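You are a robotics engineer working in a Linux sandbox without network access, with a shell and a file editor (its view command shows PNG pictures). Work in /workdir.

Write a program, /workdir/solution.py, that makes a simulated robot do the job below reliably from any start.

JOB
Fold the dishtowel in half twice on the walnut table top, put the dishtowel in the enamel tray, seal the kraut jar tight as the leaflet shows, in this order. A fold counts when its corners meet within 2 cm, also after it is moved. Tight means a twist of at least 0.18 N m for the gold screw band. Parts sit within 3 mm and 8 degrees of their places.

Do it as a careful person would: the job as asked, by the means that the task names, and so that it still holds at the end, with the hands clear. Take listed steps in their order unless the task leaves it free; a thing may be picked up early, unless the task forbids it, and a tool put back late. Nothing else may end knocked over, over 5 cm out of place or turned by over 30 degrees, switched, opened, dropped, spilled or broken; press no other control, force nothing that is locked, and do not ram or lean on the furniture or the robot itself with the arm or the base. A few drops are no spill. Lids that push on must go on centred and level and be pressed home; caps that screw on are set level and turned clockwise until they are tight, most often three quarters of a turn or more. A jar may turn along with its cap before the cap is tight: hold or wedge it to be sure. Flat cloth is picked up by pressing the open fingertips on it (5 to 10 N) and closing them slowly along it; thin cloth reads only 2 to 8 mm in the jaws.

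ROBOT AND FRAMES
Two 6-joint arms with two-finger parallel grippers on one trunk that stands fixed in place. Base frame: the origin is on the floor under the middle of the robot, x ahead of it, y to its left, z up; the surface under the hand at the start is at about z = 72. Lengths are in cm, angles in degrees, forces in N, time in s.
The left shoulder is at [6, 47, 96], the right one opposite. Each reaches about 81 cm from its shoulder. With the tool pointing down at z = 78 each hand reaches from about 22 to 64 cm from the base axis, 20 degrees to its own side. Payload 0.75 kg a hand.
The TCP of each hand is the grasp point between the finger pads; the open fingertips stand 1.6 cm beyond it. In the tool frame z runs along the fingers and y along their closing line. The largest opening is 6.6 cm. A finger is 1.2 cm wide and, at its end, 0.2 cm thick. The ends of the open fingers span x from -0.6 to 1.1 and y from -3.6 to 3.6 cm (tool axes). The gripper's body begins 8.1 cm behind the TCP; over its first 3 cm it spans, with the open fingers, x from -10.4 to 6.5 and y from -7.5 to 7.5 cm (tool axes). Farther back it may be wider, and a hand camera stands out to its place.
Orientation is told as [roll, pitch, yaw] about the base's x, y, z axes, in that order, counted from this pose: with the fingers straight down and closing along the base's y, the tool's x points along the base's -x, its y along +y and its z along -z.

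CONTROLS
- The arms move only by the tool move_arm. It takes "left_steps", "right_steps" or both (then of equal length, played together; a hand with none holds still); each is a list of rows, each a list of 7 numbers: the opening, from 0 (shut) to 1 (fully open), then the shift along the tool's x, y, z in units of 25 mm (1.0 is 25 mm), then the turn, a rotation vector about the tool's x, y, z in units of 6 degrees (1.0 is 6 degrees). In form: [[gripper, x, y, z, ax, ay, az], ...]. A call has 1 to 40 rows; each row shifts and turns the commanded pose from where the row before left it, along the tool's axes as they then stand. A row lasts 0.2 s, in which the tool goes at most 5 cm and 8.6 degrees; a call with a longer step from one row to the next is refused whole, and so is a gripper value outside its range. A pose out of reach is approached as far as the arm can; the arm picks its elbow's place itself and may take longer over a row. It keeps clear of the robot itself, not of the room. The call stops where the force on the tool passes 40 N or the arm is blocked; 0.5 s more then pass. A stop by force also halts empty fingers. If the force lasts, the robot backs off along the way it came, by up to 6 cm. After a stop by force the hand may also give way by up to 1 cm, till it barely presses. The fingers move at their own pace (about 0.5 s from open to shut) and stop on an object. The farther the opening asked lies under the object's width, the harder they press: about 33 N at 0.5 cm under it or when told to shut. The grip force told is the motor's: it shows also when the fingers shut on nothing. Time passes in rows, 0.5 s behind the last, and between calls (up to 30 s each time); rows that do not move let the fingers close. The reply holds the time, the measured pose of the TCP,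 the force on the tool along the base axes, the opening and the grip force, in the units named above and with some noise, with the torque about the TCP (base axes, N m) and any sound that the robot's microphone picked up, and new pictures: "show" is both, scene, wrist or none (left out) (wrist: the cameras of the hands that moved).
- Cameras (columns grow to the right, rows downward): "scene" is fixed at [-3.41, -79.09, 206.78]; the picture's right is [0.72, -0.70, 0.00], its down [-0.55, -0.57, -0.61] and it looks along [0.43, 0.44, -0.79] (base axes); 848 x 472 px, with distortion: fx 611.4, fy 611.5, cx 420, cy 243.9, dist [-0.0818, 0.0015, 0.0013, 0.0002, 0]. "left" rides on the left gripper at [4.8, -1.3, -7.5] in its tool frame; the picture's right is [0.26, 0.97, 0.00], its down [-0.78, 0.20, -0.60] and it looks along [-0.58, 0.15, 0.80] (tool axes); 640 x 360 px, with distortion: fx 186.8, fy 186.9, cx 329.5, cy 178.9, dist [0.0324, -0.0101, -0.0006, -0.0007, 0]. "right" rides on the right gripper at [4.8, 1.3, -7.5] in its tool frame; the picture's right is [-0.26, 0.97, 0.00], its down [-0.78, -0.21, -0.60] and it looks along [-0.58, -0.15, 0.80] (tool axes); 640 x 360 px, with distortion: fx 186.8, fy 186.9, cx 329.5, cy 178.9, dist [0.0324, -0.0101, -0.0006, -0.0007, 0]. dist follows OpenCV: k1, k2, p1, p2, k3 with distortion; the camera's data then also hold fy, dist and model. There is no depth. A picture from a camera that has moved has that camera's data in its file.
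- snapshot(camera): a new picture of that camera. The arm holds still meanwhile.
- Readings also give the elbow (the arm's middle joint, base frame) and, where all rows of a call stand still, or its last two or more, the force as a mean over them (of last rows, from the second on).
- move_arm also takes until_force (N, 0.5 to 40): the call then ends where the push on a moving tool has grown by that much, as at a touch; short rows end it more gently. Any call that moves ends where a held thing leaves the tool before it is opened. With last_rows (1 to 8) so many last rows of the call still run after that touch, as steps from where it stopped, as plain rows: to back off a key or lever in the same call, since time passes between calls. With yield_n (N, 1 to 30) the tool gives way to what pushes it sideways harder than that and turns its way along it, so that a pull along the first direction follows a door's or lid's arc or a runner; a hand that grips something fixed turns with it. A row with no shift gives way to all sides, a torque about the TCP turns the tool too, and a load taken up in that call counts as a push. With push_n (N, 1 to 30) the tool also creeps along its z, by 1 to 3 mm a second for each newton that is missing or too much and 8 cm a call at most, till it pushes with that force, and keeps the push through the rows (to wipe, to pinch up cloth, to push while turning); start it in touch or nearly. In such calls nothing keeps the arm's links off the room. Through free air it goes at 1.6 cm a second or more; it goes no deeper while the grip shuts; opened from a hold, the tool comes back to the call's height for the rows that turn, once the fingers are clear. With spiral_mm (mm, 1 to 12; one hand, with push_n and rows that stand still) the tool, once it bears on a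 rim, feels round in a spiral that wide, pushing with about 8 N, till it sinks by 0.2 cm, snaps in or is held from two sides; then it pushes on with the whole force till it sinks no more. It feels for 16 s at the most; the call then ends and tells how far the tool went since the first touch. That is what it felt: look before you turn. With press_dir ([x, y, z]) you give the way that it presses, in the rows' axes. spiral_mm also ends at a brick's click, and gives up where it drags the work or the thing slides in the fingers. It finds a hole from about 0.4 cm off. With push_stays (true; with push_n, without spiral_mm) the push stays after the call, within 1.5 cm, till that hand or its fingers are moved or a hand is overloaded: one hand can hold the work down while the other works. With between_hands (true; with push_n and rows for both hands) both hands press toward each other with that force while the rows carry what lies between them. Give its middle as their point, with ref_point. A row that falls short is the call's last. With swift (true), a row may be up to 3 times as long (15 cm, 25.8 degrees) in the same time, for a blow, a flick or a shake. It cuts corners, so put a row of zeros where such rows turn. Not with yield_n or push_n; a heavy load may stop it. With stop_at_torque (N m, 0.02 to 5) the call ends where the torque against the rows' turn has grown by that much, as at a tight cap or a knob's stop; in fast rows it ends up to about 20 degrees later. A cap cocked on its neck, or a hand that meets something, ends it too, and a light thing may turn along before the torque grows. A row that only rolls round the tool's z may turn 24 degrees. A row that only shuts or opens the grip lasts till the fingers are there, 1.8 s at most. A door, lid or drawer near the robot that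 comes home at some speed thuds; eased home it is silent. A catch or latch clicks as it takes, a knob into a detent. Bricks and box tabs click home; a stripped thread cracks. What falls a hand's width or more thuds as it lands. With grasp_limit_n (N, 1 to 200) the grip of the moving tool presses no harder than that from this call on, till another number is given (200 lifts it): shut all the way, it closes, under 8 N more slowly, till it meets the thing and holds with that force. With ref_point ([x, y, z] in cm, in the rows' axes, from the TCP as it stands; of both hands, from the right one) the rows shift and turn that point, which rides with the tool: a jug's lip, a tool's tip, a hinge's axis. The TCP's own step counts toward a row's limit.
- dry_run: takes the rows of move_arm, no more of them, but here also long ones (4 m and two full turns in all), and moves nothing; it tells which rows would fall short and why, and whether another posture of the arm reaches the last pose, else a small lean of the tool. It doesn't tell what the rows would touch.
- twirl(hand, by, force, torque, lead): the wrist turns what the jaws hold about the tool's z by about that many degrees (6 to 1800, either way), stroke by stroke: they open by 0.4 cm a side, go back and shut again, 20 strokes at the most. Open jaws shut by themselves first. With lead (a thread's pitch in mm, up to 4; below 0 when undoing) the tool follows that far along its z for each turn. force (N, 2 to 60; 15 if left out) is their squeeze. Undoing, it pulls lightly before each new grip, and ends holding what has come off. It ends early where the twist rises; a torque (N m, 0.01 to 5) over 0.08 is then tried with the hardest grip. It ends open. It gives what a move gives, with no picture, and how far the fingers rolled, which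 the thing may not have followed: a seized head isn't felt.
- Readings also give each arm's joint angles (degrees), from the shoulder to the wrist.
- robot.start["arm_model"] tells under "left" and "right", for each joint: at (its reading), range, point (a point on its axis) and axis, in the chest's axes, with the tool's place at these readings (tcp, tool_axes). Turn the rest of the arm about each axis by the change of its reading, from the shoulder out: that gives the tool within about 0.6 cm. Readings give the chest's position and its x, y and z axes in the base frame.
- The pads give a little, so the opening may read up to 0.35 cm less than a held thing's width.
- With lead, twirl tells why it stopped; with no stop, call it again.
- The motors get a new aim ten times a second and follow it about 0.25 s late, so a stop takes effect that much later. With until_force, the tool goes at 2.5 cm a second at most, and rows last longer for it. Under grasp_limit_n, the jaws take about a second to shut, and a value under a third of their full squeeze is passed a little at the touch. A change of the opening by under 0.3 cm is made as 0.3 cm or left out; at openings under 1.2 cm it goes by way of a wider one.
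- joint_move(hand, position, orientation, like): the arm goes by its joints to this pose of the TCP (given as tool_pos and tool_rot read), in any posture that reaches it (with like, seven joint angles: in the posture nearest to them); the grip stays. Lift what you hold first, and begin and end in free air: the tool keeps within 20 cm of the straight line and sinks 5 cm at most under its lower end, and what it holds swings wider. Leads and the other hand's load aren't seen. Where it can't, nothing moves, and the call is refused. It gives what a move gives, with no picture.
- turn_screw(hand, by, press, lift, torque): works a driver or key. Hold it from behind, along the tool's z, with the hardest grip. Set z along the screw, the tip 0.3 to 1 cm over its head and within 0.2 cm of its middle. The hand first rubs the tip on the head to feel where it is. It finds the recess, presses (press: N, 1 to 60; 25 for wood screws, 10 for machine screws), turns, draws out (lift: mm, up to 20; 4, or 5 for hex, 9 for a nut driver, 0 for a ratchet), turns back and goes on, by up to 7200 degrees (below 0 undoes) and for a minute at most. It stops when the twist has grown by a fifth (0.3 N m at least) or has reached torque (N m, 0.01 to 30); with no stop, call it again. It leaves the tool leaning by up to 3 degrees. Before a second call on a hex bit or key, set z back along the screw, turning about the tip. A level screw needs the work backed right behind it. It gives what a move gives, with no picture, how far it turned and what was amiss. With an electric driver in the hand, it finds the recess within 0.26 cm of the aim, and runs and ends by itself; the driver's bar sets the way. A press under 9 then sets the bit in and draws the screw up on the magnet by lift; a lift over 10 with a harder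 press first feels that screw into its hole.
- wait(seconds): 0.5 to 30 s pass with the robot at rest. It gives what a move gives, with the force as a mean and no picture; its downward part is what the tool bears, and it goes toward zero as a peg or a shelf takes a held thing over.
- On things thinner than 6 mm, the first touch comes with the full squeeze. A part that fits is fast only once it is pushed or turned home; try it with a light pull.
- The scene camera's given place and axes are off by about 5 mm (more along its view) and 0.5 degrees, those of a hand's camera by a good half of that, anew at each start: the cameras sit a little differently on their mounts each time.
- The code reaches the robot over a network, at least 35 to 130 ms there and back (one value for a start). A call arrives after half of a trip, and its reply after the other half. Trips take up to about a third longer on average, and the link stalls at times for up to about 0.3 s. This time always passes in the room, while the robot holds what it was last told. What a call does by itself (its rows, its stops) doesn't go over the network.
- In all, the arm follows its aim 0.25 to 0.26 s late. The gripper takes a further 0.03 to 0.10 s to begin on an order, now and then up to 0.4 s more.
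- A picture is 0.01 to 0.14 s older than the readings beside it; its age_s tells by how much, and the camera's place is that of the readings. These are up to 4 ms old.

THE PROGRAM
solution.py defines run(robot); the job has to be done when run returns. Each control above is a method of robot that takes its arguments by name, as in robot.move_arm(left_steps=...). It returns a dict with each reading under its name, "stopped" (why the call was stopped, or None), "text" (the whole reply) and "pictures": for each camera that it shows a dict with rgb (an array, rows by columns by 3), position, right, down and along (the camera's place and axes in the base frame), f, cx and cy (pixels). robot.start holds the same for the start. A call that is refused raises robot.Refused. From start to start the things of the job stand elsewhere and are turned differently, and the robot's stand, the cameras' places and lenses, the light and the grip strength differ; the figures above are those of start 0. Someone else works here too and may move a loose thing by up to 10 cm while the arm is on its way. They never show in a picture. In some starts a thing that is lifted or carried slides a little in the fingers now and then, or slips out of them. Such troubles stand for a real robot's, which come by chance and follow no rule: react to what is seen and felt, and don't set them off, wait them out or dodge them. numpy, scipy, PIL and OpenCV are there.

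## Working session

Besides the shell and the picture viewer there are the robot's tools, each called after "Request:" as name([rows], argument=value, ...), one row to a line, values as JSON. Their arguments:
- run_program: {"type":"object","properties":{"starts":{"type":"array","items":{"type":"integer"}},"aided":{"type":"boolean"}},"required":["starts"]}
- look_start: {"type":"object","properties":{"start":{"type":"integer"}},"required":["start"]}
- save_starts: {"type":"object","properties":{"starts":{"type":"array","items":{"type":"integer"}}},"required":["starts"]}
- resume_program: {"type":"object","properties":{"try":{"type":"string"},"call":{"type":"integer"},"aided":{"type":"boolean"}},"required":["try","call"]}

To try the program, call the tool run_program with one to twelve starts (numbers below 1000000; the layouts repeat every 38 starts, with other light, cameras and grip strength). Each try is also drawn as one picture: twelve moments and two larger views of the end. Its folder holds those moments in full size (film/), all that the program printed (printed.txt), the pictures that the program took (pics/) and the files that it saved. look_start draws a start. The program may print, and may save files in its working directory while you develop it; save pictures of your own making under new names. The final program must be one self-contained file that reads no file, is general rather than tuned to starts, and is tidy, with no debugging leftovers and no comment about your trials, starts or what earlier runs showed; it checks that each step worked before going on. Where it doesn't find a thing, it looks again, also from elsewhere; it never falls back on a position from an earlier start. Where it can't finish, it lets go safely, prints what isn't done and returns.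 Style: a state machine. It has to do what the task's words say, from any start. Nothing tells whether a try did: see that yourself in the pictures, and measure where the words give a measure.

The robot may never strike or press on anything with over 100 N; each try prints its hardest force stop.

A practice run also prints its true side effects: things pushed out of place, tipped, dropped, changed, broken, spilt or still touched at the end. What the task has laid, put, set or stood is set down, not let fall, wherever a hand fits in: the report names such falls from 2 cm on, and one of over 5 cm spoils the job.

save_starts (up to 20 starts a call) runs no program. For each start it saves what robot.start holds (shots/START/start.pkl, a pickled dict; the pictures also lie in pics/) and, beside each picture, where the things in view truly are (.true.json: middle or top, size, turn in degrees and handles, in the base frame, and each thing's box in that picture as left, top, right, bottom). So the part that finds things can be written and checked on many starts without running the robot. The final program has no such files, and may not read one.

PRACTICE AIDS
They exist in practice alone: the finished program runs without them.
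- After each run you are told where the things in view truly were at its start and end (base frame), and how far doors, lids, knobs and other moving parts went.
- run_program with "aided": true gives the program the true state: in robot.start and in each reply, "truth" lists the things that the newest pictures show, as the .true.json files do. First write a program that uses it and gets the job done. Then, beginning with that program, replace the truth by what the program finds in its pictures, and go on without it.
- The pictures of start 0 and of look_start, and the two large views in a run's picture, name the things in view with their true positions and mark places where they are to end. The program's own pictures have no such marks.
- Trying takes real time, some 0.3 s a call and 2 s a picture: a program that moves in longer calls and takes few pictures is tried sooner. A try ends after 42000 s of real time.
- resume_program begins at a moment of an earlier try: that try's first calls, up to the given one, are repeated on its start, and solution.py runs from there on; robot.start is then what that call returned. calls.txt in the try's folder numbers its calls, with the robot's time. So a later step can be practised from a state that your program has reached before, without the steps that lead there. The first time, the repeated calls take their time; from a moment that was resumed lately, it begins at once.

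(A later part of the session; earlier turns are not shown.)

```bash
cd /workdir; cat src/a_base.py src/b_view.py
```

```text
"""Fold a dishtowel twice, lay it in the tray, and seal the kraut jar with its airlock lid.

Lengths are in cm and angles in degrees. A pose is a pair (position, axes as columns).
"""
import functools
import itertools

import cv2
import numpy as np
from scipy import ndimage, optimize, sparse

X, Y, UP = np.eye(3)
TABLE = 72.0
FINGER = 1.6        # from the TCP to the fingertips
JAWS = 6.6          # largest opening
JOINTS = [0, 1, 3, 4, 5, 6]
POINTING_DOWN = np.diag([-1.0, 1.0, -1.0])
FINGER_SECTIONS = np.array([        # corners of a finger's cross sections, from its inner face
    [[-half, 0, z], [half, 0, z], [half, thick, z], [-half, thick, z]]
    for z, half, thick in ((1.6, 0.62, 0.25), (0, 0.9, 0.8), (-2.8, 1.5, 2.2), (-3.8, 2.2, 4.0), (-8, 2.4, 4.3))])


class Trouble(Exception):
    """A step did not work."""


# ---------------------------------------------------------------- geometry

def norm(v):
    return np.linalg.norm(v, axis=-1)


def unit(v):
    v = np.asarray(v, float)
    return v / np.maximum(norm(v), 1e-12)[..., None]


def turn(vector):
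    """Rotation matrix of a rotation vector."""
    return cv2.Rodrigues(np.radians(np.asarray(vector, float)))[0]


def turn_of(matrix):
    """Rotation vector of a rotation matrix."""
    half = (matrix - matrix.T)[[2, 0, 1], [1, 2, 0]] / 2
    cosine = (np.trace(matrix) - 1) / 2
    if cosine < -0.99:
        return np.degrees(cv2.Rodrigues(np.ascontiguousarray(matrix))[0].ravel())
    return unit(half) * np.degrees(np.arctan2(norm(half), cosine))


def angle(a, b):
    return np.degrees(np.arccos(np.clip(np.sum(unit(a) * unit(b), -1), -1, 1)))


def swing(a, b):
    """The smallest rotation that takes direction a to direction b."""
    return turn(unit(np.cross(a, b) + 1e-9 * Y) * angle(a, b))


def bearing(v):
    return np.degrees(np.arctan2(v[1], v[0]))


def toward(heading):
    return turn(UP * heading) @ X


def wrap(degrees, period=360):
    return (degrees + period / 2) % period - period / 2


def at_height(point, z):
    return np.array([point[0], point[1], z], float)


def tool_axes(heading, tilt=0.0, roll=0.0):
    """Fingers down with the camera behind them, then tipped forward along the heading."""
    return turn(UP * heading) @ turn(-Y * tilt) @ turn(X * roll) @ POINTING_DOWN


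def grid(low, high, step, z):
    """Points over a rectangle of the plane at height z, x along the rows and y along the columns."""
    xs, ys = (np.arange(low[k], high[k], step) for k in (0, 1))
    return np.stack(np.meshgrid(xs, ys, [z], indexing="ij"), -1)[:, :, 0]


def box_distance(beyond):
    """Signed distance from a box, given how far points lie beyond its faces."""
    return norm(np.maximum(beyond, 0)) + np.minimum(beyond.max(-1), 0)


def raised(pose, height):
    return pose[0] + UP * height, pose[1]


def cross_matrix(v):
    return np.cross(np.eye(3), v[..., None, :])


# ---------------------------------------------------------------- arms

class Arm:
    """Kinematics of one arm, with its calibration and an estimate of its joints' friction.

    A joint moves only once its command leads it by more than its friction holds. The lead
    needed is the middle of that dead band plus or minus its half width; both are tracked.
    """

    STIFFNESS = np.array([300.0, 300, 300, 60, 60, 60])     # N cm per degree
    HALF_BAND = np.array([0.16, 0.0, 0.45, 0.18, 0.25, 0.16])
    FINE_GAIN = np.array([4.0, 22, 6, 2, 2.5, 1.5])         # lead per degree still to go

    def __init__(self, name, reading):
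        self.name = name
        model = reading["arm_model"][name]
        chest = np.round(reading["chest position"], 1)
        self.home = np.array(model["at"])[JOINTS]
        self.limits = np.array(model["range"])[JOINTS]
        self.pivots = np.array(model["point"])[JOINTS] + chest
        self.hinges = unit(np.array(model["axis"])[JOINTS])
        self.tool = np.array(model["tcp"]) + chest, turn(turn_of(np.array(model["tool_axes"]).T))
        self.shoulder = self.pivots[1]
        self.hand = np.sign(self.hinges[0, 2])          # the arms are mirror images
        self.wrist_length = norm(self.tool[0] - self.pivots[4])
        self.span = norm(self.pivots[2] - self.shoulder) + norm(self.pivots[4] - self.pivots[2])
        self.offsets, self.sag, self.white = np.zeros(6), np.zeros(6), np.ones(3)
        self.band = np.zeros((6, 2))
        self.band_doubt = np.tile(np.diag([0.5, 0.04]) ** 2, (6, 1, 1))
        self.read(reading)
        self.opening = self.width
        self.forget_command()
        camera = reading["pictures"][name]
        position, axes = self.command
        self.mount = (axes.T @ (camera["position"] - position), axes.T @ camera_axes(camera))

    def forward(self, q):
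        """Tool pose and Jacobian (per degree) for joint angles q."""
        axes, shift, hinges, pivots = np.eye(3), np.zeros(3), [], []
        for hinge, pivot, change in zip(self.hinges, self.pivots, q - self.home):
            hinges.append(axes @ hinge)
            pivots.append(axes @ pivot + shift)
            step = turn(hinge * change)
            shift = shift + axes @ (pivot - step @ pivot)
            axes = axes @ step
        position, hinges = axes @ self.tool[0] + shift, np.array(hinges)
        levers = np.radians(np.cross(hinges, position - np.array(pivots)))
        return position, axes @ self.tool[1], np.vstack([levers.T, hinges.T])

    def inverse(self, position, axes, q):
        for _ in range(60):
            p, r, jacobian = self.forward(q)
            error = np.r_[position - p, turn_of(axes @ r.T)]
            if np.abs(error).max() < 1e-3:
                break
            step = np.linalg.solve(jacobian.T @ jacobian + 1e-5 * np.eye(6), jacobian.T @ error)
            q = q + step * min(1, 15 / np.abs(step).max())
        return q

    def levers(self, q):
        """Lever of the hand's weight about each joint."""
        _, axes, jacobian = self.forward(q)
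        return -np.degrees(jacobian[2]) + np.cross(jacobian[3:].T, 11 * axes[:, 2])[:, 2]

    def true_pose(self, q):
        return self.forward(q + self.offsets + self.sag * self.levers(q))[:2]

    def joints_for(self, position, axes, near=None):
        """Joint readings at which the tool truly has this pose."""
        if near is None:
            near = np.array([0.0, 15, 90, 0, 70, 0])
            near[0] = self.hand * bearing(position - self.wrist_length * axes[:, 2] - self.shoulder)
            upright = swing(axes[:, 2], -UP) @ axes
            near[5] = wrap(near[0] - self.hand * bearing(-upright[:, 0]))
        q = self.inverse(position, axes, near + self.offsets) - self.offsets
        return q - self.sag * self.levers(q)

    def stretch(self, position, axes):
        """How much the arm lacks of being straight."""
        return self.span - norm(position - self.wrist_length * axes[:, 2] - self.shoulder)

    def reaches(self, position, axes, spare=2.5):
        if self.stretch(position, axes) < spare:
            return False
        q = self.joints_for(position, axes)
        return bool(np.all((q > self.limits[:, 0] + 4) & (q < self.limits[:, 1] - 4)) and abs(q[3]) < 110 and q[4] > 18
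                    and norm(self.true_pose(q)[0] - position) < 0.1)

    @property
    def pose(self):
        return self.true_pose(self.q)

    def camera_pose(self, q):
        position, axes = self.true_pose(q)
        return position + axes @ self.mount[0], axes @ self.mount[1]

    def read(self, reading):
        """Take the joint angles, refined by the tool's pose, whose position has finer digits."""
        roll, pitch, yaw = reading[self.name + "_tool_rot"]
        q = np.array(reading[self.name + "_joint angles"])[JOINTS]
        position, axes, jacobian = self.forward(q)
        error = np.r_[reading[self.name + "_tool_pos"] - position, turn_of(tool_axes(yaw, -pitch, roll) @ axes.T)]
        weighted = jacobian.T * [25, 25, 25, 1, 1, 1]
        self.q = q + np.linalg.solve(weighted @ jacobian + np.eye(6), weighted @ error)
        self.width = reading[self.name + "_gripper_width"]
        self.force = np.array(reading.get(self.name + "_mean force", reading[self.name + "_wrist_force"]))
        self.torque = np.array(reading[self.name + "_wrist_torque"])

    def forget_command(self):
        """The robot has made the measured pose its commanded one."""
        self.aim = self.q.copy()
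        self.command = self.forward(self.aim)[:2]
        self.goal, self.push = self.pose, np.zeros(3)
        self.band[:, 0] = 0
        self.band_doubt[:, 0, :] = self.band_doubt[:, :, 0] = 0
        self.band_doubt[:, 0, 0] = 0.3 ** 2

    def dead_band(self, q):
        load = max(self.levers(q)[1], 10)
        middle = self.band[:, 0] + [0, 0.4 - 0.026 * load, 0.05, 0, -0.05, 0]
        half = self.band[:, 1] + self.HALF_BAND + [0, 0.026 * load, 0, 0, 0, 0]
        return middle, np.maximum(half, 0.03)

    def learn_friction(self, before):
        """Kalman update of the dead bands after a move through free air."""
        middle, half = self.dead_band(self.q)
        travel = min(norm(self.q - before), 40)
        self.band_doubt += np.diag([0.04 + 0.008 * travel, 0.001 * travel]) ** 2
        for j in np.flatnonzero(np.abs(self.stroke) > 0.25):
            row = np.array([1, np.sign(self.stroke[j])])
            surprise = self.farthest[j] - self.q[j] - row[1] * half[j] - middle[j]
            gain = self.band_doubt[j] @ row / (row @ self.band_doubt[j] @ row + 0.08 ** 2)
            self.band[j] += gain * surprise
            self.band_doubt[j] -= np.outer(gain, row @ self.band_doubt[j])
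        self.band[:, 0] += 0.5 * (np.abs(self.stroke) <= 0.25) * np.clip(self.wanted - self.q, -0.15, 0.15)

    def error(self):
        """How far the fingers are from their goal."""
        (p0, r0), (p1, r1) = self.pose, self.goal
        return norm(p1 - p0) + 2 * np.radians(norm(turn_of(r0.T @ r1)))

    def split_turn(self, pose):
        """The turn from the goal to a pose, as a swing and a spin that the wrist's range allows."""
        whole, spin = self.goal[1].T @ pose[1], 0.0
        if norm(turn_of(whole)) > (45 if abs(self.q[5]) < 125 else 8):
            spin = self.hand * (self.joints_for(*pose)[5] - self.joints_for(*self.goal)[5])
        return turn_of(whole @ turn(-UP * spin)), spin

    def turn_to(self, pose):
        rest, spin = self.split_turn(pose)
        return norm(rest + UP * spin)

    def path(self, pose, count):
        """Poses on the straight way from the goal to a pose, which becomes the goal."""
        (p0, r0), (p1, r1) = self.goal, pose
        rest, spin = self.split_turn(pose)
        self.goal = np.array(p1, float), r1
        return [(p0 + (p1 - p0) * t, r0 @ turn(rest * t) @ turn(UP * spin * t))
                for t in np.arange(1, count + 1) / count]

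    def row_toward(self, aim, opening):
        """The longest allowed row toward these joint angles."""
        self.aim = aim
        position, axes, _ = self.forward(aim)
        shift = self.command[1].T @ (position - self.command[0])
        spin = turn_of(self.command[1].T @ axes)
        share = 1 / max(1, norm(shift) / 4.9, norm(spin) / 8.5)
        self.arrived = share == 1
        self.command = self.command[0] + self.command[1] @ shift * share, self.command[1] @ turn(spin * share)
        return [float(np.clip(opening / JAWS, 0, 1)), *(shift * share / 2.5).tolist(), *(spin * share / 6).tolist()]

    def rows(self, poses, openings, pushes):
        """Rows that lead each joint by its friction, and by what makes the tool push as asked."""
        rows, q = [], self.q
        self.wanted, self.stroke = self.q, np.zeros(6)
        for pose, opening, push in zip(poses, openings, pushes):
            q = self.joints_for(*pose, q)
            step = q - self.wanted
            self.stroke = np.where(step * self.stroke < -1e-4, 0, self.stroke) + step
            self.wanted = q
            middle, half = self.dead_band(q)
            lead = middle + half * np.tanh(self.FINE_GAIN * self.stroke / half)
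            lead += np.degrees(self.forward(q)[2][:3].T @ push) / self.STIFFNESS
            rows.append(self.row_toward(q + lead, opening))
        while not self.arrived:
            rows.append(self.row_toward(self.aim, self.opening))
        self.farthest = self.aim
        return rows

    def stirring_rows(self, point, shift, radius, phase):
        """Rows that shift a point of the tool and swing it out and back in a level spiral.

        The motion comes mostly from the wrist, so that the big joints keep pressing down.
        """
        position, _, jacobian = self.forward(self.q)
        ease = np.array([0.3, 0, 0.1, 1, 1, 0])
        motion = jacobian[:3] + np.radians(np.cross(jacobian[3:].T, point - position)).T
        joints = ease[:, None] * np.linalg.pinv(motion * ease)
        centre = self.aim + joints @ shift
        offsets = [radius * np.sin(np.pi * step / 18) ** 0.6 * toward(phase + 55 * step) for step in range(1, 18)]
        return [self.row_toward(centre + joints @ offset, self.opening) for offset in offsets + [np.zeros(3)]]

    def rolling_rows(self, degrees, pace):
        """Rows that turn the last joint alone, clockwise as seen from behind the hand."""
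        count, spin = int(np.ceil(abs(degrees) / pace)), turn(UP * degrees)
        self.command, self.goal = (self.command[0], self.command[1] @ spin), (self.goal[0], self.goal[1] @ spin)
        self.aim = self.inverse(*self.command, self.aim + np.eye(6)[5] * self.hand * degrees)
        return [[float(self.opening / JAWS), 0, 0, 0, 0, 0, float(degrees / count / 6)]] * count

    def resting_row(self):
        """A row that takes the lead off the joints, which would else creep on."""
        return self.row_toward(self.wanted + self.dead_band(self.wanted)[0], self.opening)


# ---------------------------------------------------------------- pictures and calibration

COLOURS = {
    "weight": (120, 140, 178), "gasket": (215, 92, 45), "lid": (222, 220, 214), "band": (190, 155, 55),
    "bung": (30, 29, 29), "chamber": (168, 200, 226), "bell": (55, 135, 72), "cap": (210, 48, 42),
    "jar": (118, 136, 104), "board": (212, 175, 118), "towel": (55, 112, 116), "wood": (104, 70, 56),
}


@functools.cache
def colour_table():
    """For every colour, the chances of the materials, each seen in shade, light and glare."""
    def tone(rgb):
        level = np.log(rgb + 14.0)
        return np.stack([(level[..., 0] - level[..., 1]) / 0.06, (level[..., 2] - level[..., 1]) / 0.05,
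                         level.mean(-1) / 0.16], -1).astype(np.float32)

    cube = tone(np.indices((52, 52, 52)).reshape(3, -1).T * 5 + 2)
    table = []
    for name, colour in COLOURS.items():
        glares = {"bung": (0, 0.01, 0.03), "wood": (0, 0.02, 0.05, 0.12, 0.3, 0.7)}.get(name, (0, 0.01, 0.04, 0.12, 0.3))
        looks = [np.minimum(gain * (np.divide(colour, 255) ** 2.2 * light + glare), 1) ** (1 / 2.2) * 255
                 for gain in (0.6, 1, 1.8, 3) for light in (0.2, 0.5, 1) for glare in glares]
        chance = sum((1 + np.sum((cube - look) ** 2, 1) / 4) ** -4 for look in tone(np.array(looks)))
        table.append(chance / len(looks) * (3 if name == "wood" else 1))
    return dict(zip(COLOURS, (table / (np.sum(table, 0) + 1e-5)).reshape(-1, 52, 52, 52).astype(np.float32)))


def camera_axes(picture):
    u, _, vt = np.linalg.svd(np.array([picture["right"], picture["down"], picture["along"]]).T)
    return u @ vt


class View:
    """A picture with the true pose of its camera."""

    def __init__(self, picture, arm=None):
        self.rgb = np.ascontiguousarray(picture["rgb"])
        self.size = np.array(self.rgb.shape[1::-1])
        self.lens = np.array([[picture["f"], 0, picture["cx"]],
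                              [0, picture.get("fy", picture["f"]), picture["cy"]], [0, 0, 1.0]])
        self.distortion = np.array(picture.get("dist", np.zeros(5)), float)
        self.eye, self.axes = np.array(picture["position"], float), camera_axes(picture)
        self.arm = arm
        self.open = np.ones(self.rgb.shape[:2], np.uint8)       # where no finger is in the way
        if arm:
            self.q, self.width = arm.q.copy(), arm.width
            self.locate()

    def locate(self):
        self.tool = self.arm.true_pose(self.q)
        self.eye, self.axes = self.arm.camera_pose(self.q)
        self.open[:] = 1
        for side in (1, -1):
            self.mask_finger(self.tool, self.width, side)

    def mask_finger(self, tool, width, side):
        corners = (FINGER_SECTIONS + Y * width / 2) * [1, side, 1] @ tool[1].T + tool[0]
        for piece in zip(corners, corners[1:]):
            self.mask(np.vstack(piece))

    def mask(self, points):
        outline = cv2.convexHull(np.clip(self.project(points), -3000, 3000).astype(np.int32))
        cv2.fillConvexPoly(self.open, outline, 0)
        cv2.polylines(self.open, [outline], True, 0, 4)

    def project(self, points):
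        local = (points - self.eye) @ self.axes
        depth = np.maximum(local[..., 2], 0.1 * norm(local) + 1e-6)
        x, y = local[..., 0] / depth, local[..., 1] / depth
        k1, k2, p1, p2, k3 = self.distortion
        r = np.minimum(x * x + y * y, 4.5)
        radial = 1 + r * (k1 + r * (k2 + r * k3))
        bent = np.stack([x * radial + 2 * p1 * x * y + p2 * (r + 2 * x * x),
                         y * radial + 2 * p2 * x * y + p1 * (r + 2 * y * y)], -1)
        return bent * np.diag(self.lens)[:2] + self.lens[:2, 2]

    def flow(self, points):
        """How the points move in the picture for a shift along each axis."""
        return (self.project(points + 0.01 * np.eye(3)[:, None]) - self.project(points)) / 0.01

    def rays(self, pixels):
        pixels = np.asarray(pixels, float)
        flat = cv2.undistortPointsIter(pixels.reshape(-1, 1, 2), self.lens, self.distortion,
                                       None, None, (3, 20, 1e-6)).reshape(pixels.shape)
        return unit(np.concatenate([flat, np.ones_like(flat[..., :1])], -1) @ self.axes.T)

    def on_plane(self, pixels, z):
        rays = self.rays(pixels)
        return self.eye + rays * (z - self.eye[2]) / np.minimum(rays[..., 2:], -1e-3)

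    def shows(self, pixels, margin=2):
        column, row = np.moveaxis(np.clip(pixels, 0, self.size - 1).astype(int), -1, 0)
        return np.all((pixels > margin) & (pixels < self.size - 1 - margin), -1) & (self.open[row, column] > 0)

    def tones(self):
        """The picture with its shadows lifted, for finding edges."""
        return 255 * (cv2.GaussianBlur(self.rgb.astype(np.float32), (0, 0), 0.6) / 255) ** 0.7

    def slopes(self):
        """The structure tensor of the tones."""
        dx, dy = (cv2.Sobel(self.tones, -1, k, 1 - k) / 8 for k in (1, 0))
        return np.stack([(a * b).sum(-1) for a, b in ((dx, dx), (dx, dy), (dy, dy))], -1)

    def normals(self, points, tangents):
        pixels = self.project(points)
        return pixels, unit(self.project(points + 0.01 * tangents) - pixels)[..., ::-1] * [-1, 1]

    def edginess(self, pixels, normals):
        """From 0 to 1, how clear an edge with this normal is at each pixel."""
        xx, xy, yy = np.moveaxis(self.sample(pixels, self.slopes), -1, 0)
        across = xx * normals[..., 0] ** 2 + 2 * xy * normals[..., 0] * normals[..., 1] + yy * normals[..., 1] ** 2
        strength = np.maximum(np.sqrt(np.maximum(across, 0)) - 1.5 * np.sqrt(np.maximum(xx + yy - across, 0)), 0)
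        return strength / (strength + 5)

    def nearest_edges(self, pixels, normals, reach):
        """How far along its normal the nearest clear edge lies from each pixel, and its weight."""
        steps = np.arange(-reach - 1, reach + 1.01, 0.5)
        lines = pixels[:, None] + steps[:, None] * normals[:, None]
        profile = sum(self.sample(lines + side * normals[:, None, ::-1] * [-1, 1], self.tones) for side in (-1, 0, 1))
        slope = norm(profile[:, 2:] - profile[:, :-2]) / 3
        before, here, after = slope[:, :-2], slope[:, 1:-1], slope[:, 2:]
        merit = (here > before) * (here >= after) * np.sqrt(here) * np.exp(-0.5 * (steps[2:-2] / reach) ** 2)
        best = np.arange(len(pixels)), merit.argmax(1)
        bend = np.minimum(before[best] - 2 * here[best] + after[best], -1e-6)
        offset = steps[2:-2][best[1]] + np.clip(0.25 * (before[best] - after[best]) / bend, -0.5, 0.5)
        return offset, (merit[best] > 0) * np.clip((here[best] - 2) / 15, 0, 1)

    def shades(self):
        balanced = cv2.GaussianBlur(self.rgb, (0, 0), 0.8) / self.arm.white
        return tuple(np.moveaxis(np.minimum(balanced / 5, 51).astype(np.uint8), -1, 0))

    def likeness(self, material):
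        return colour_table()[material][self.shades]

    def sample(self, pixels, image=None):
        image = np.asarray(self.rgb if image is None else image, np.float32)
        grid = pixels.astype(np.float32).reshape(len(pixels), -1, 2)
        values = cv2.remap(image, grid, None, cv2.INTER_LINEAR, borderMode=cv2.BORDER_REPLICATE)
        return values.reshape(pixels.shape[:-1] + image.shape[2:])


def balance_white(arm, views):
    """The grey fingers tell the camera's colour cast."""
    pixels = np.vstack([view.rgb[view.open == 0][::7] for view in views if view.arm is arm]).astype(float)
    pixels = pixels[(pixels.min(1) > 40) & (pixels.max(1) < 235)]
    cast = np.median(pixels / pixels[:, 1:2], 0) / [1.01, 1, 0.98]
    arm.white = cast / cast.max()


def from_above(views, points, material):
    """How much the views agree that the points are of this material, and how well they are seen."""
    total, seen = np.zeros((2,) + points.shape[:-1])
    for view in views:
        pixels, reach = view.project(points), view.eye - points
        weight = view.shows(pixels) * np.maximum(unit(reach)[..., 2], 0) ** 2 * 20 / norm(reach)
        total += weight * view.sample(pixels, view.likeness(material))
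        seen += weight
    return total / (seen + 1e-3), seen


def feature_tracks(views):
    """Features seen in three or more views, as arrays of view, feature, ray in camera axes and colour."""
    sift = cv2.SIFT_create(1500, 3, 0.012, 15)
    pixels, looks, rays = [], [], []
    for view in views:
        grey = (255 * (cv2.cvtColor(view.rgb, cv2.COLOR_RGB2GRAY) / 255) ** 0.6).astype(np.uint8)
        keys, look = sift.detectAndCompute(grey, None)
        pixels.append(np.array([key.pt for key in keys]) - 0.25)
        looks.append(np.sqrt(look / look.sum(1, keepdims=True)))
        rays.append(view.rays(pixels[-1]))
    local = [ray @ view.axes for ray, view in zip(rays, views)]
    first = np.cumsum([0] + [len(p) for p in pixels])
    links = []
    for a, b in zip(*np.tril_indices(len(views), -1)):
        if views[a].axes[:, 2] @ views[b].axes[:, 2] < 0.3:
            continue
        likeness = looks[a] @ looks[b].T
        i, j = np.arange(len(likeness)), likeness.argmax(1)
        best, keep = likeness[i, j], likeness.argmax(0)[j] == i
        likeness[i, j] = 0
        keep &= 1 - best < 0.7 * (1 - likeness.max(1))
        keep &= norm(pixels[a] - pixels[b][j]) > 3
        epipolar = np.cross(rays[a], unit(views[b].eye - views[a].eye))
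        keep &= np.abs(np.sum(unit(epipolar) * rays[b][j], 1)) < 0.2
        i, j = i[keep], j[keep]
        if len(i) < 14:
            continue
        _, agree = cv2.findEssentialMat(local[a][i, :2] / local[a][i, 2:], local[b][j, :2] / local[b][j, 2:],
                                        np.eye(3), cv2.RANSAC, 0.999, 0.005)
        if agree is not None and np.count_nonzero(agree) >= 12:
            links.append(np.c_[i + first[a], j + first[b]][agree.ravel() > 0])
    if not links:
        raise Trouble("the hand cameras see nothing to calibrate on")
    graph = sparse.coo_matrix((np.ones(sum(map(len, links))), tuple(np.vstack(links).T)), (first[-1],) * 2)
    label = sparse.csgraph.connected_components(graph, directed=False)[1]
    keep = np.bincount(label)[label] >= 3
    seen_in = np.repeat(np.arange(len(views)), np.diff(first))
    colours = np.vstack([view.sample(p, cv2.blur(view.rgb, (5, 5))) for view, p in zip(views, pixels)])
    return seen_in[keep], np.unique(label[keep], return_inverse=True)[1], np.vstack(local)[keep], colours[keep]


def calibrate(arms, views):
    """Fit joint offsets, sag and camera mounts by bundle adjustment; returns the features that agree with it."""
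    seen_in, feature, local, colours = feature_tracks(views)
    mounts = [arm.mount for arm in arms]
    expected = np.tile(np.r_[np.zeros(12), 0.003, 0.002, 0.03], len(arms))
    spread = np.tile(np.r_[1, 1, 1, 2.5, 2.5, 2.5, [0.35] * 6, 0.001, 0.001, 0.01], len(arms))

    def cameras(values):
        for arm, mount, v in zip(arms, mounts, values.reshape(len(arms), -1)):
            arm.offsets, arm.sag = v[:6], np.array([0, v[12], v[13], v[14], v[14], 0])
            arm.mount = mount[0] + v[6:9], turn(v[9:12]) @ mount[1]
        poses = [view.arm.camera_pose(view.q) for view in views]
        return np.array([p[0] for p in poses]), np.array([p[1] for p in poses])

    def summed(terms, index):
        total = np.zeros((index.max() + 1,) + terms.shape[1:])
        np.add.at(total, index, terms)
        return total

    red, green, blue = summed(colours, feature).T
    wood, cloth = (red > 1.2 * green) & (red < 2.2 * green) & (green < 1.5 * blue), green > 1.6 * red
    values = expected.copy()
    eyes, axes = cameras(values)
    rays = np.einsum("nij,nj->ni", axes[seen_in], local)
    across = np.eye(3) * 1.0003 - rays[:, :, None] * rays[:, None]
    points = np.linalg.solve(summed(across, feature),
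                             summed(across @ (eyes[seen_in] + 60 * rays)[..., None], feature))[..., 0]
    for step in range(45):
        if step % 5 == 0:
            moves = []
            for nudge in np.eye(len(values)) * 1e-3:
                e, a = cameras(values + nudge)
                moves.append(np.c_[e - eyes, np.radians([turn_of(r) for r in a @ axes.transpose(0, 2, 1)])])
            moves = np.stack(moves, -1) / 1e-3
        rays = np.einsum("nij,nj->ni", axes[seen_in], local)
        reach = points[feature] - eyes[seen_in]
        miss = unit(reach) - rays
        scale = max(0.002, 0.06 * 0.87 ** step)
        weight = (1 / (1 + (norm(miss) / scale) ** 2) ** 2 / 0.004 ** 2)[:, None, None]
        by_point = (np.eye(3) - unit(reach)[:, :, None] * unit(reach)[:, None]) / norm(reach)[:, None, None]
        by_value = np.concatenate([-by_point, cross_matrix(rays)], 2) @ moves[seen_in]
        normal = summed(weight * by_point @ by_point, feature)
        normal += np.eye(3) / (0.3 * norm(points - eyes.mean(0)))[:, None, None] ** 2
        pull = summed(weight * by_point @ miss[..., None], feature)
        if step >= 25:
            height = points[:, 2] - TABLE - 0.2 * cloth
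            on_table = (wood | cloth) / 0.1 ** 2 / (1 + (height / max(0.15, 0.6 * 0.9 ** (step - 25))) ** 2) ** 2
            normal[:, 2, 2] += on_table
            pull[:, 2, 0] += on_table * height
        coupling, inverse = summed(weight * by_point @ by_value, feature), np.linalg.inv(normal)
        weighted, eliminated = (weight * by_value).reshape(-1, len(values)), (inverse @ coupling)
        system = (weighted.T @ by_value.reshape(weighted.shape) + np.diag(spread ** -2.0)
                  - coupling.reshape(-1, len(values)).T @ eliminated.reshape(-1, len(values)))
        slope = (weighted.T @ miss.ravel() + (values - expected) / spread ** 2
                 - eliminated.reshape(-1, len(values)).T @ pull.ravel())
        change = -np.linalg.solve(system, slope)
        points -= (inverse @ pull)[..., 0] + eliminated @ change
        values = values + change
        eyes, axes = cameras(values)
    for view in views:
        view.locate()
    calibrate.debug = values, points, np.linalg.inv(system), len(miss) #DEV
    return points[(summed(1.0 * (norm(miss) < 0.004), feature) >= 3) & (np.trace(inverse, 0, 1, 2) < 1)]
```

```bash
cd /workdir; cat src/c_rig.py src/d_body.py
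```

```text
# ---------------------------------------------------------------- moving

class Rig:
    """The robot, moved in true poses."""

    def __init__(self, robot):
        self.robot = robot
        self.left, self.right = self.arms = [Arm(name, robot.start) for name in ("left", "right")]
        self.stopped = None

    def call(self, control, **arguments):
        reply = getattr(self.robot, control)(**arguments)
        if "left_tool_pos" in reply:
            for arm in self.arms:
                arm.read(reply)
        return reply

    def look(self, arm):
        return View(self.call("snapshot", camera=arm.name)["pictures"][arm.name], arm)

    def move(self, plans, speed=14.0, free=True, still=0, may_stop=False, **options):
        """Lead each arm in plans through its list of poses, all in step. Returns the reply.

        A pose may carry two more items: the opening to arrive with, and the force to push with.
        With free set the hands are taken to touch nothing, so that their lag tells of friction.
        """
        tracks = {arm: ([], [], []) for arm in plans}
        for stage in zip(*plans.values()):
            stage = [(way[:2], arm.opening if len(way) < 3 or way[2] is None else way[2], way[3] if len(way) > 3 else 0 * UP)
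                     for arm, way in zip(plans, stage)]
            count = int(np.ceil(max(max(norm(pose[0] - arm.goal[0]) / (0.2 * speed), norm(push - arm.push) / 4,
                                        arm.turn_to(pose) / min(6.5, 0.5 * speed + 1), 1)
                                    for arm, (pose, _, push) in zip(plans, stage))))
            for arm, (pose, opening, push) in zip(plans, stage):
                poses, openings, pushes = tracks[arm]
                poses.extend(arm.path(pose, count))
                openings.extend(np.linspace(arm.opening, opening, count + 1)[1:])
                pushes.extend(np.linspace(arm.push, push, count + 1)[1:])
                arm.opening, arm.push = opening, push
        before = {arm: arm.q for arm in plans}
        rows = {arm: arm.rows(*track) for arm, track in tracks.items()}
        total = max(map(len, rows.values())) + still
        for arm, listed in rows.items():
            listed.extend([[listed[-1][0]] + [0] * 6] * (total - len(listed)))
            if free and still:
                listed.append(arm.resting_row())
        total += bool(free and still)
        show = options.pop("show", None)
        for part in np.array_split(np.arange(total), -(-total // 40)):
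            if show and part[-1] == total - 1:
                options["show"] = show
            reply = self.play({arm: [listed[i] for i in part] for arm, listed in rows.items()}, **options)
            if self.stopped:
                break
        if free and not self.stopped:
            for arm in plans:
                arm.learn_friction(before[arm])
        if self.stopped and not may_stop:
            raise Trouble("a move was cut short: " + self.stopped)
        return reply

    def move_and_look(self, plans, **options):
        pictures = self.move(plans, still=1, show="wrist", **options)["pictures"]
        return [View(pictures[arm.name], arm) for arm in plans]

    def play(self, rows, **options):
        """Play ready-made rows for some arms."""
        reply = self.call("move_arm", **{arm.name + "_steps": listed for arm, listed in rows.items()}, **options)
        self.stopped = reply["stopped"] or next((key for key in reply if "out of reach" in key), None)
        if self.stopped:
            for arm in rows:
                arm.forget_command()
        return reply

    def grip(self, arms, *openings, **options):
        """Take the fingers through these openings while the hands stay as they are."""
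        for arm in arms:
            arm.opening = openings[-1]
        return self.play({arm: [[float(opening / JAWS)] + [0] * 6 for opening in openings] for arm in arms}, **options)

    def roll(self, arm, degrees, pace=20, **options):
        return self.play({arm: arm.rolling_rows(degrees, pace)}, **options)

    def settle(self, arms, within=0.05, tries=6):
        """Correct the hands until they are at their goals. Returns the largest error left."""
        for attempt in range(tries + 1):
            errors = [arm.error() for arm in arms]
            off = [arm for arm, error in zip(arms, errors) if error > within]
            if not off or attempt == tries:
                return max(errors)
            self.move({arm: [arm.goal] for arm in off}, still=1)


CALIBRATION_POSES = [       # of the left hand: x, y, z, heading, tilt, roll
    (33, 16, 98, -25, 15, 0), (38, 15, 91, -40, 15, 10), (46, 16, 89, -50, 5, -10), (48, 20, 90, -10, 5, -14),
    (42, 22, 95, 0, 25, 0), (32, 24, 91, 15, 10, 14), (29, 34, 97, 5, 28, 0), (32, 42, 90, -15, 5, -14),
    (38, 48, 96, -30, 25, 8), (48, 46, 90, -65, 8, 14), (52, 38, 92, -40, 15, -8), (46, 36, 102, -5, 25, 0),
    (44, 32, 90, 35, 5, 0), (38, 28, 100, -20, 5, 0),
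]


def survey(rig):
    """Take both hand cameras round the table and return their views."""
    views = []
    for x, y, z, heading, tilt, roll in CALIBRATION_POSES:
        views += rig.move_and_look({arm: [(np.array([x, side * y, z]), tool_axes(side * heading, tilt, side * roll), JAWS)]
                                    for arm, side in ((rig.left, 1), (rig.right, -1))})
    return views


# ---------------------------------------------------------------- the jar and its parts

SHAPES = {      # rings of inner radius, outer radius, bottom and top
    "jar": ((0, 3.9, 0, 0.2), (0, 4.1, 0.2, 7.8), (0, 3.93, 7.8, 8.5), (0, 3.63, 8.5, 9.1), (0, 3.18, 9.1, 9.55),
            (0, 2.55, 9.55, 11.2), (0, 2.07, 11.2, 11.5)),
    "weight": ((0, 1.78, 0, 0.74), (0, 0.475, 0.74, 2.0)),
    "gasket": ((2.13, 2.55, 0, 0.4),),
    "lid": ((0.67, 1.8, 0, 0.5), (0.67, 2.55, 0.5, 0.9), (0.67, 1.19, 0.9, 2.0)),
    "band": ((2.6, 2.88, 0, 1.7), (1.7, 2.88, 1.7, 1.9)),
    "bung": ((0.42, 0.63, 0, 1.0), (0.42, 1.1, 1.0, 1.9)),
    "chamber": ((0, 0.37, 0, 1.4), (0, 1.6, 1.4, 1.6), (1.34, 1.6, 1.6, 5.1), (0, 0.41, 1.6, 4.5)),
    "bell": ((0.78, 0.95, 0, 2.9), (0, 0.95, 2.9, 3.05)),
    "cap": ((1.64, 1.9, 0, 1.35), (0, 1.9, 1.35, 1.58)),
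}
PARTS = list(SHAPES)[1:]        # in the leaflet's order
LEANS = {"jar": (), "gasket": (), "weight": (135,), "lid": (125, 180), "bung": (65, 90, 180), "chamber": (20, 90, 180)}


@functools.cache
def outline_samples(name):
    """Rows of radius, height, angle, side (of a contour; 0 on a circle) and length."""
    rings = SHAPES[name]
    circles = [(r, z) for ring in rings for r in ring[:2] for z in ring[2:] if r]
    rows = []
    for r, z in (circle for circle in circles if circles.count(circle) == 1):
        count = int(16 + 16 * r)
        rows += [(r, z, 2 * np.pi * k / count, 0, 2 * np.pi * r / count) for k in range(count)]
    for _, r, bottom, top in rings:
        count = int(np.ceil((top - bottom) / 0.3))
        rows += [(r, bottom + (top - bottom) * (k + 0.5) / count, 0, side, (top - bottom) / count)
                 for k in range(count) for side in (1, -1)]
    return np.array(rows)


class Body:
    """One of the round things, at a pose given by its foot and its axis."""

    def __init__(self, name, foot, axis=UP):
        self.name, self.foot, self.axis = name, np.array(foot, float), unit(axis)
        self.rings = np.array(SHAPES[name])
        self.radius, self.height = self.rings[:, 1].max(), self.rings[:, 3].max()
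        self.middle = self.at(self.height / 2)
        self.lean = angle(self.axis, UP)
        self.merit = 0.0

    def at(self, height):
        return self.foot + self.axis * height

    def moved(self, shift, rotation=np.eye(3)):
        """The body turned about its middle and shifted."""
        axis = rotation @ self.axis
        return Body(self.name, self.middle + shift - axis * self.height / 2, axis)

    def bottom(self):
        heights = self.rings[:, 2:] * self.axis[2] - self.rings[:, 1:2] * norm(self.axis[:2])
        return self.foot[2] + heights.min()

    def resting(self, z):
        return self.moved(UP * (z - self.bottom()))

    def carried(self, pose):
        """The body, given in a tool's frame, with the tool at this pose."""
        return Body(self.name, pose[0] + pose[1] @ self.foot, pose[1] @ self.axis)

    def seen_from(self, pose):
        return Body(self.name, (self.foot - pose[0]) @ pose[1], self.axis @ pose[1])

    def distance(self, points):
        height = (points - self.foot) @ self.axis
        radius = norm(points - self.at(height[..., None]))
        _, outer, bottom, top = self.rings.T
        beside, beyond = radius[..., None] - outer, np.abs(height[..., None] - (top + bottom) / 2) - (top - bottom) / 2
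        return box_distance(np.stack([beside, beyond], -1)).min(-1)

    def hull(self):
        return np.vstack([self.circle(outer, z, int(8 + 4 * outer))
                          for _, outer, bottom, top in self.rings for z in np.linspace(bottom, top, int(top - bottom) + 2)])

    def circle(self, radius, height, count=12):
        angles = np.linspace(0, 2 * np.pi, count, endpoint=False)
        return self.at(height) + radius * np.c_[np.cos(angles), np.sin(angles), 0 * angles] @ swing(UP, self.axis).T

    def hides(self, points, eye):
        rays = unit(eye - points)
        start = points + 0.09 * rays - self.foot
        height, climb = start @ self.axis, rays @ self.axis + 1e-9
        start, rays = start - height[:, None] * self.axis, rays - climb[:, None] * self.axis
        nearest = -np.sum(start * rays, 1) / (np.sum(rays * rays, 1) + 1e-9)
        hidden = np.zeros(len(points), bool)
        for inner, outer, bottom, top in self.rings:
            enter, leave = np.sort([(bottom + 0.03 - height) / climb, (top - 0.03 - height) / climb], 0)
            enter = np.maximum(enter, 0)
            least, first, last = (norm(start + t[:, None] * rays) for t in (np.clip(nearest, enter, leave), enter, leave))
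            hidden |= (leave > enter) & (least < outer - 0.03) & (np.maximum(first, last) > inner + 0.03)
        return hidden

    def edges(self, view, others):
        """Points, tangents and lengths of the edges that a view should show."""
        radius, height, phase, side, length = outline_samples(self.name).T
        toward_eye = np.cross(self.axis, np.cross(view.eye - self.foot, self.axis))
        front, beside = unit(toward_eye), unit(np.cross(self.axis, toward_eye))
        phase = (phase + side * np.arccos(np.minimum(radius / norm(toward_eye), 1)))[:, None]
        points = self.at(height[:, None]) + radius[:, None] * (np.cos(phase) * front + np.sin(phase) * beside)
        tangents = np.where(side[:, None] != 0, self.axis, np.cos(phase) * beside - np.sin(phase) * front)
        seen = view.shows(view.project(points)) & ((side == 0) | (radius < norm(toward_eye)))
        for body in [self] + self.behind(view, others):
            seen &= ~body.hides(points, view.eye)
        if self.name == "jar":      # of the glass only the silhouette shows
            seen &= ~self.hides(points, 2 * points - view.eye)
        return points[seen], tangents[seen], length[seen]

    def behind(self, view, others):
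        """The other bodies that may be in the way."""
        sight = unit(self.middle - view.eye)
        return [other for other in others if other.name != self.name
                and norm(np.cross(other.middle - view.eye, sight)) < self.size() + other.size()]

    def size(self):
        return np.hypot(self.radius, self.height / 2)

    def best_views(self, views, others, count=4):
        worth = [self.edges(view, others)[2].sum() / norm(view.eye - self.middle) ** 1.5 for view in views]
        return [views[k] for k in np.argsort(worth)[::-1][:count] if worth[k] > 0.3 * max(worth)]

    def merits(self, views, others, shifts=np.zeros((1, 3))):
        """How well the edges and the colour agree with the views, for each of these shifts."""
        inner = np.vstack([self.circle((a + b) / 2, (c + d) / 2) for a, b, c, d in self.rings])
        total = np.zeros(len(shifts))
        for view in views:
            points, tangents, length = self.edges(view, others)
            if len(points) < 8:
                continue
            pixels, normals = view.normals(points, tangents)
            length = length * norm(np.cross(tangents, unit(points - view.eye)))
            clarity = view.edginess(pixels + np.tensordot(shifts, view.flow(points), 1), normals)
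            total += (clarity - 0.2) @ length / (0.6 * length.sum() + min(4 * self.size(), 12))
            pixels = view.project(inner)
            colour = view.sample(pixels + np.tensordot(shifts, view.flow(inner), 1), view.likeness(self.name))
            total += 0.4 * (colour * view.shows(pixels)).mean(1)
        return total / max(len(views), 1)

    def aligned(self, views, others, span=1.2, frame=np.eye(3)):
        """The body slid along the frame's first two axes to where it agrees best."""
        shift, merit = best_shift([self], views, others, span, frame)
        body = self.moved(shift)
        body.merit = merit
        return body

    def fitted(self, views, others, slack, reaches=(4, 3, 2, 2, 1.5, 1.5), frame=np.eye(3)):
        """The body fitted to the edges in the views; slack is the doubt in shift and turn along the frame's axes."""
        body, change = self, np.zeros(6)
        for reach in reaches:
            system = np.diag(np.asarray(slack, float) ** -2)
            slope = -system @ change
            for view in views:
                points, tangents, length = body.edges(view, others)
                if len(points) < 8:
                    continue
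                pixels, normals = view.normals(points, tangents)
                offset, weight = view.nearest_edges(pixels, normals, reach)
                pull = np.sum(view.flow(points) * normals, 2).T @ frame
                rows = np.c_[pull, np.radians(np.cross((points - body.middle) @ frame, pull))]
                weight *= 3 * length / (1 + (offset / (0.4 * reach)) ** 2) ** 2
                system += rows.T * weight @ rows
                slope += rows.T @ (weight * offset)
            change = change + np.linalg.solve(system, slope)
            body = self.moved(frame @ change[:3], turn(frame @ change[3:]))
        body.merit = body.merits(views, others)[0]
        return body


def best_shift(bodies, views, others, span, frame=np.eye(3)):
    """The common shift along the frame's first two axes with which the bodies agree best, and its merit."""
    shifts = grid((-span, -span), (1.01 * span, 1.01 * span), span / 8, 0).reshape(-1, 3) @ frame.T
    merits = np.mean([body.merits(views, others, shifts) for body in bodies], 0)
    return shifts[merits.argmax()], merits.max()


def likely_spots(name, views, low, high, count):
    """Places where the views show a patch of a body's colour and size."""
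    body = Body(name, np.zeros(3))
    heights = {"gasket": [2.6], "chamber": [2.2], "jar": [1, 4, 7]}.get(name, [0.6 * body.height])
    layers = [grid(low, high, 0.25, TABLE + height) for height in heights]
    points, (likeness, seen) = np.mean(layers, 0), np.mean([from_above(views, layer, name) for layer in layers], 0)
    distance = norm(grid((-6, -6), (6.01, 6.01), 0.25, 0))
    inside = (distance < body.radius - 0.1) & (distance > body.rings[-1, 0] * (name in ("gasket", "band")))
    around = (distance > body.radius + 0.4) & (distance < body.radius + 1.5)
    contrast = cv2.filter2D(likeness, -1, inside / inside.sum() - around / around.sum() / len(layers)) * np.minimum(seen / 0.3, 1)
    peaks = (contrast == ndimage.maximum_filter(contrast, 11)) & (contrast > 0.03)
    return points[peaks][np.argsort(-contrast[peaks])[:count]]


def identify(name, spot, views, others):
    """The pose of a body near a spot that agrees best with the views."""
    floors = {"gasket": (0, 2.2), "jar": (0,)}.get(name, (0, 1.0))
    leans = [(0, 0)] + [(lean, heading) for lean in LEANS.get(name, (90, 180))
                        for heading in range(0, 360, 360 if lean == 180 else 30)]
    guesses = [Body(name, spot, turn(np.cross(UP, toward(heading)) * lean) @ UP) for lean, heading in leans]
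    guesses = [guess.moved(spot - guess.middle).resting(TABLE + floor) for guess in guesses
               for floor in (floors if guess.lean < 30 else floors[:1])]
    views = guesses[0].best_views(views, others)
    if name == "jar":
        guesses = [guesses[0].aligned(views, others, 2.4)]
    guesses = sorted((guess.aligned(views, others) for guess in guesses), key=lambda guess: -guess.merit)
    level = [guess for guess in guesses if guess.lean in (0, 180)]
    fits = [guess.fitted(views, others, (1, 1, 0.2, 0.3, 0.3, 1)) for guess in level[:2]]
    for guess in [guess for guess in guesses if guess not in level][:3]:
        fits.append(guess.fitted(views, others, (1, 1, 0.2, 4, 4, 15)))
        fits[-1].merit -= 0.03
    return max(fits, key=lambda fit: fit.merit - (0.12 if name in ("bell", "cap") else 0.06) * (fit.lean > 150))
```

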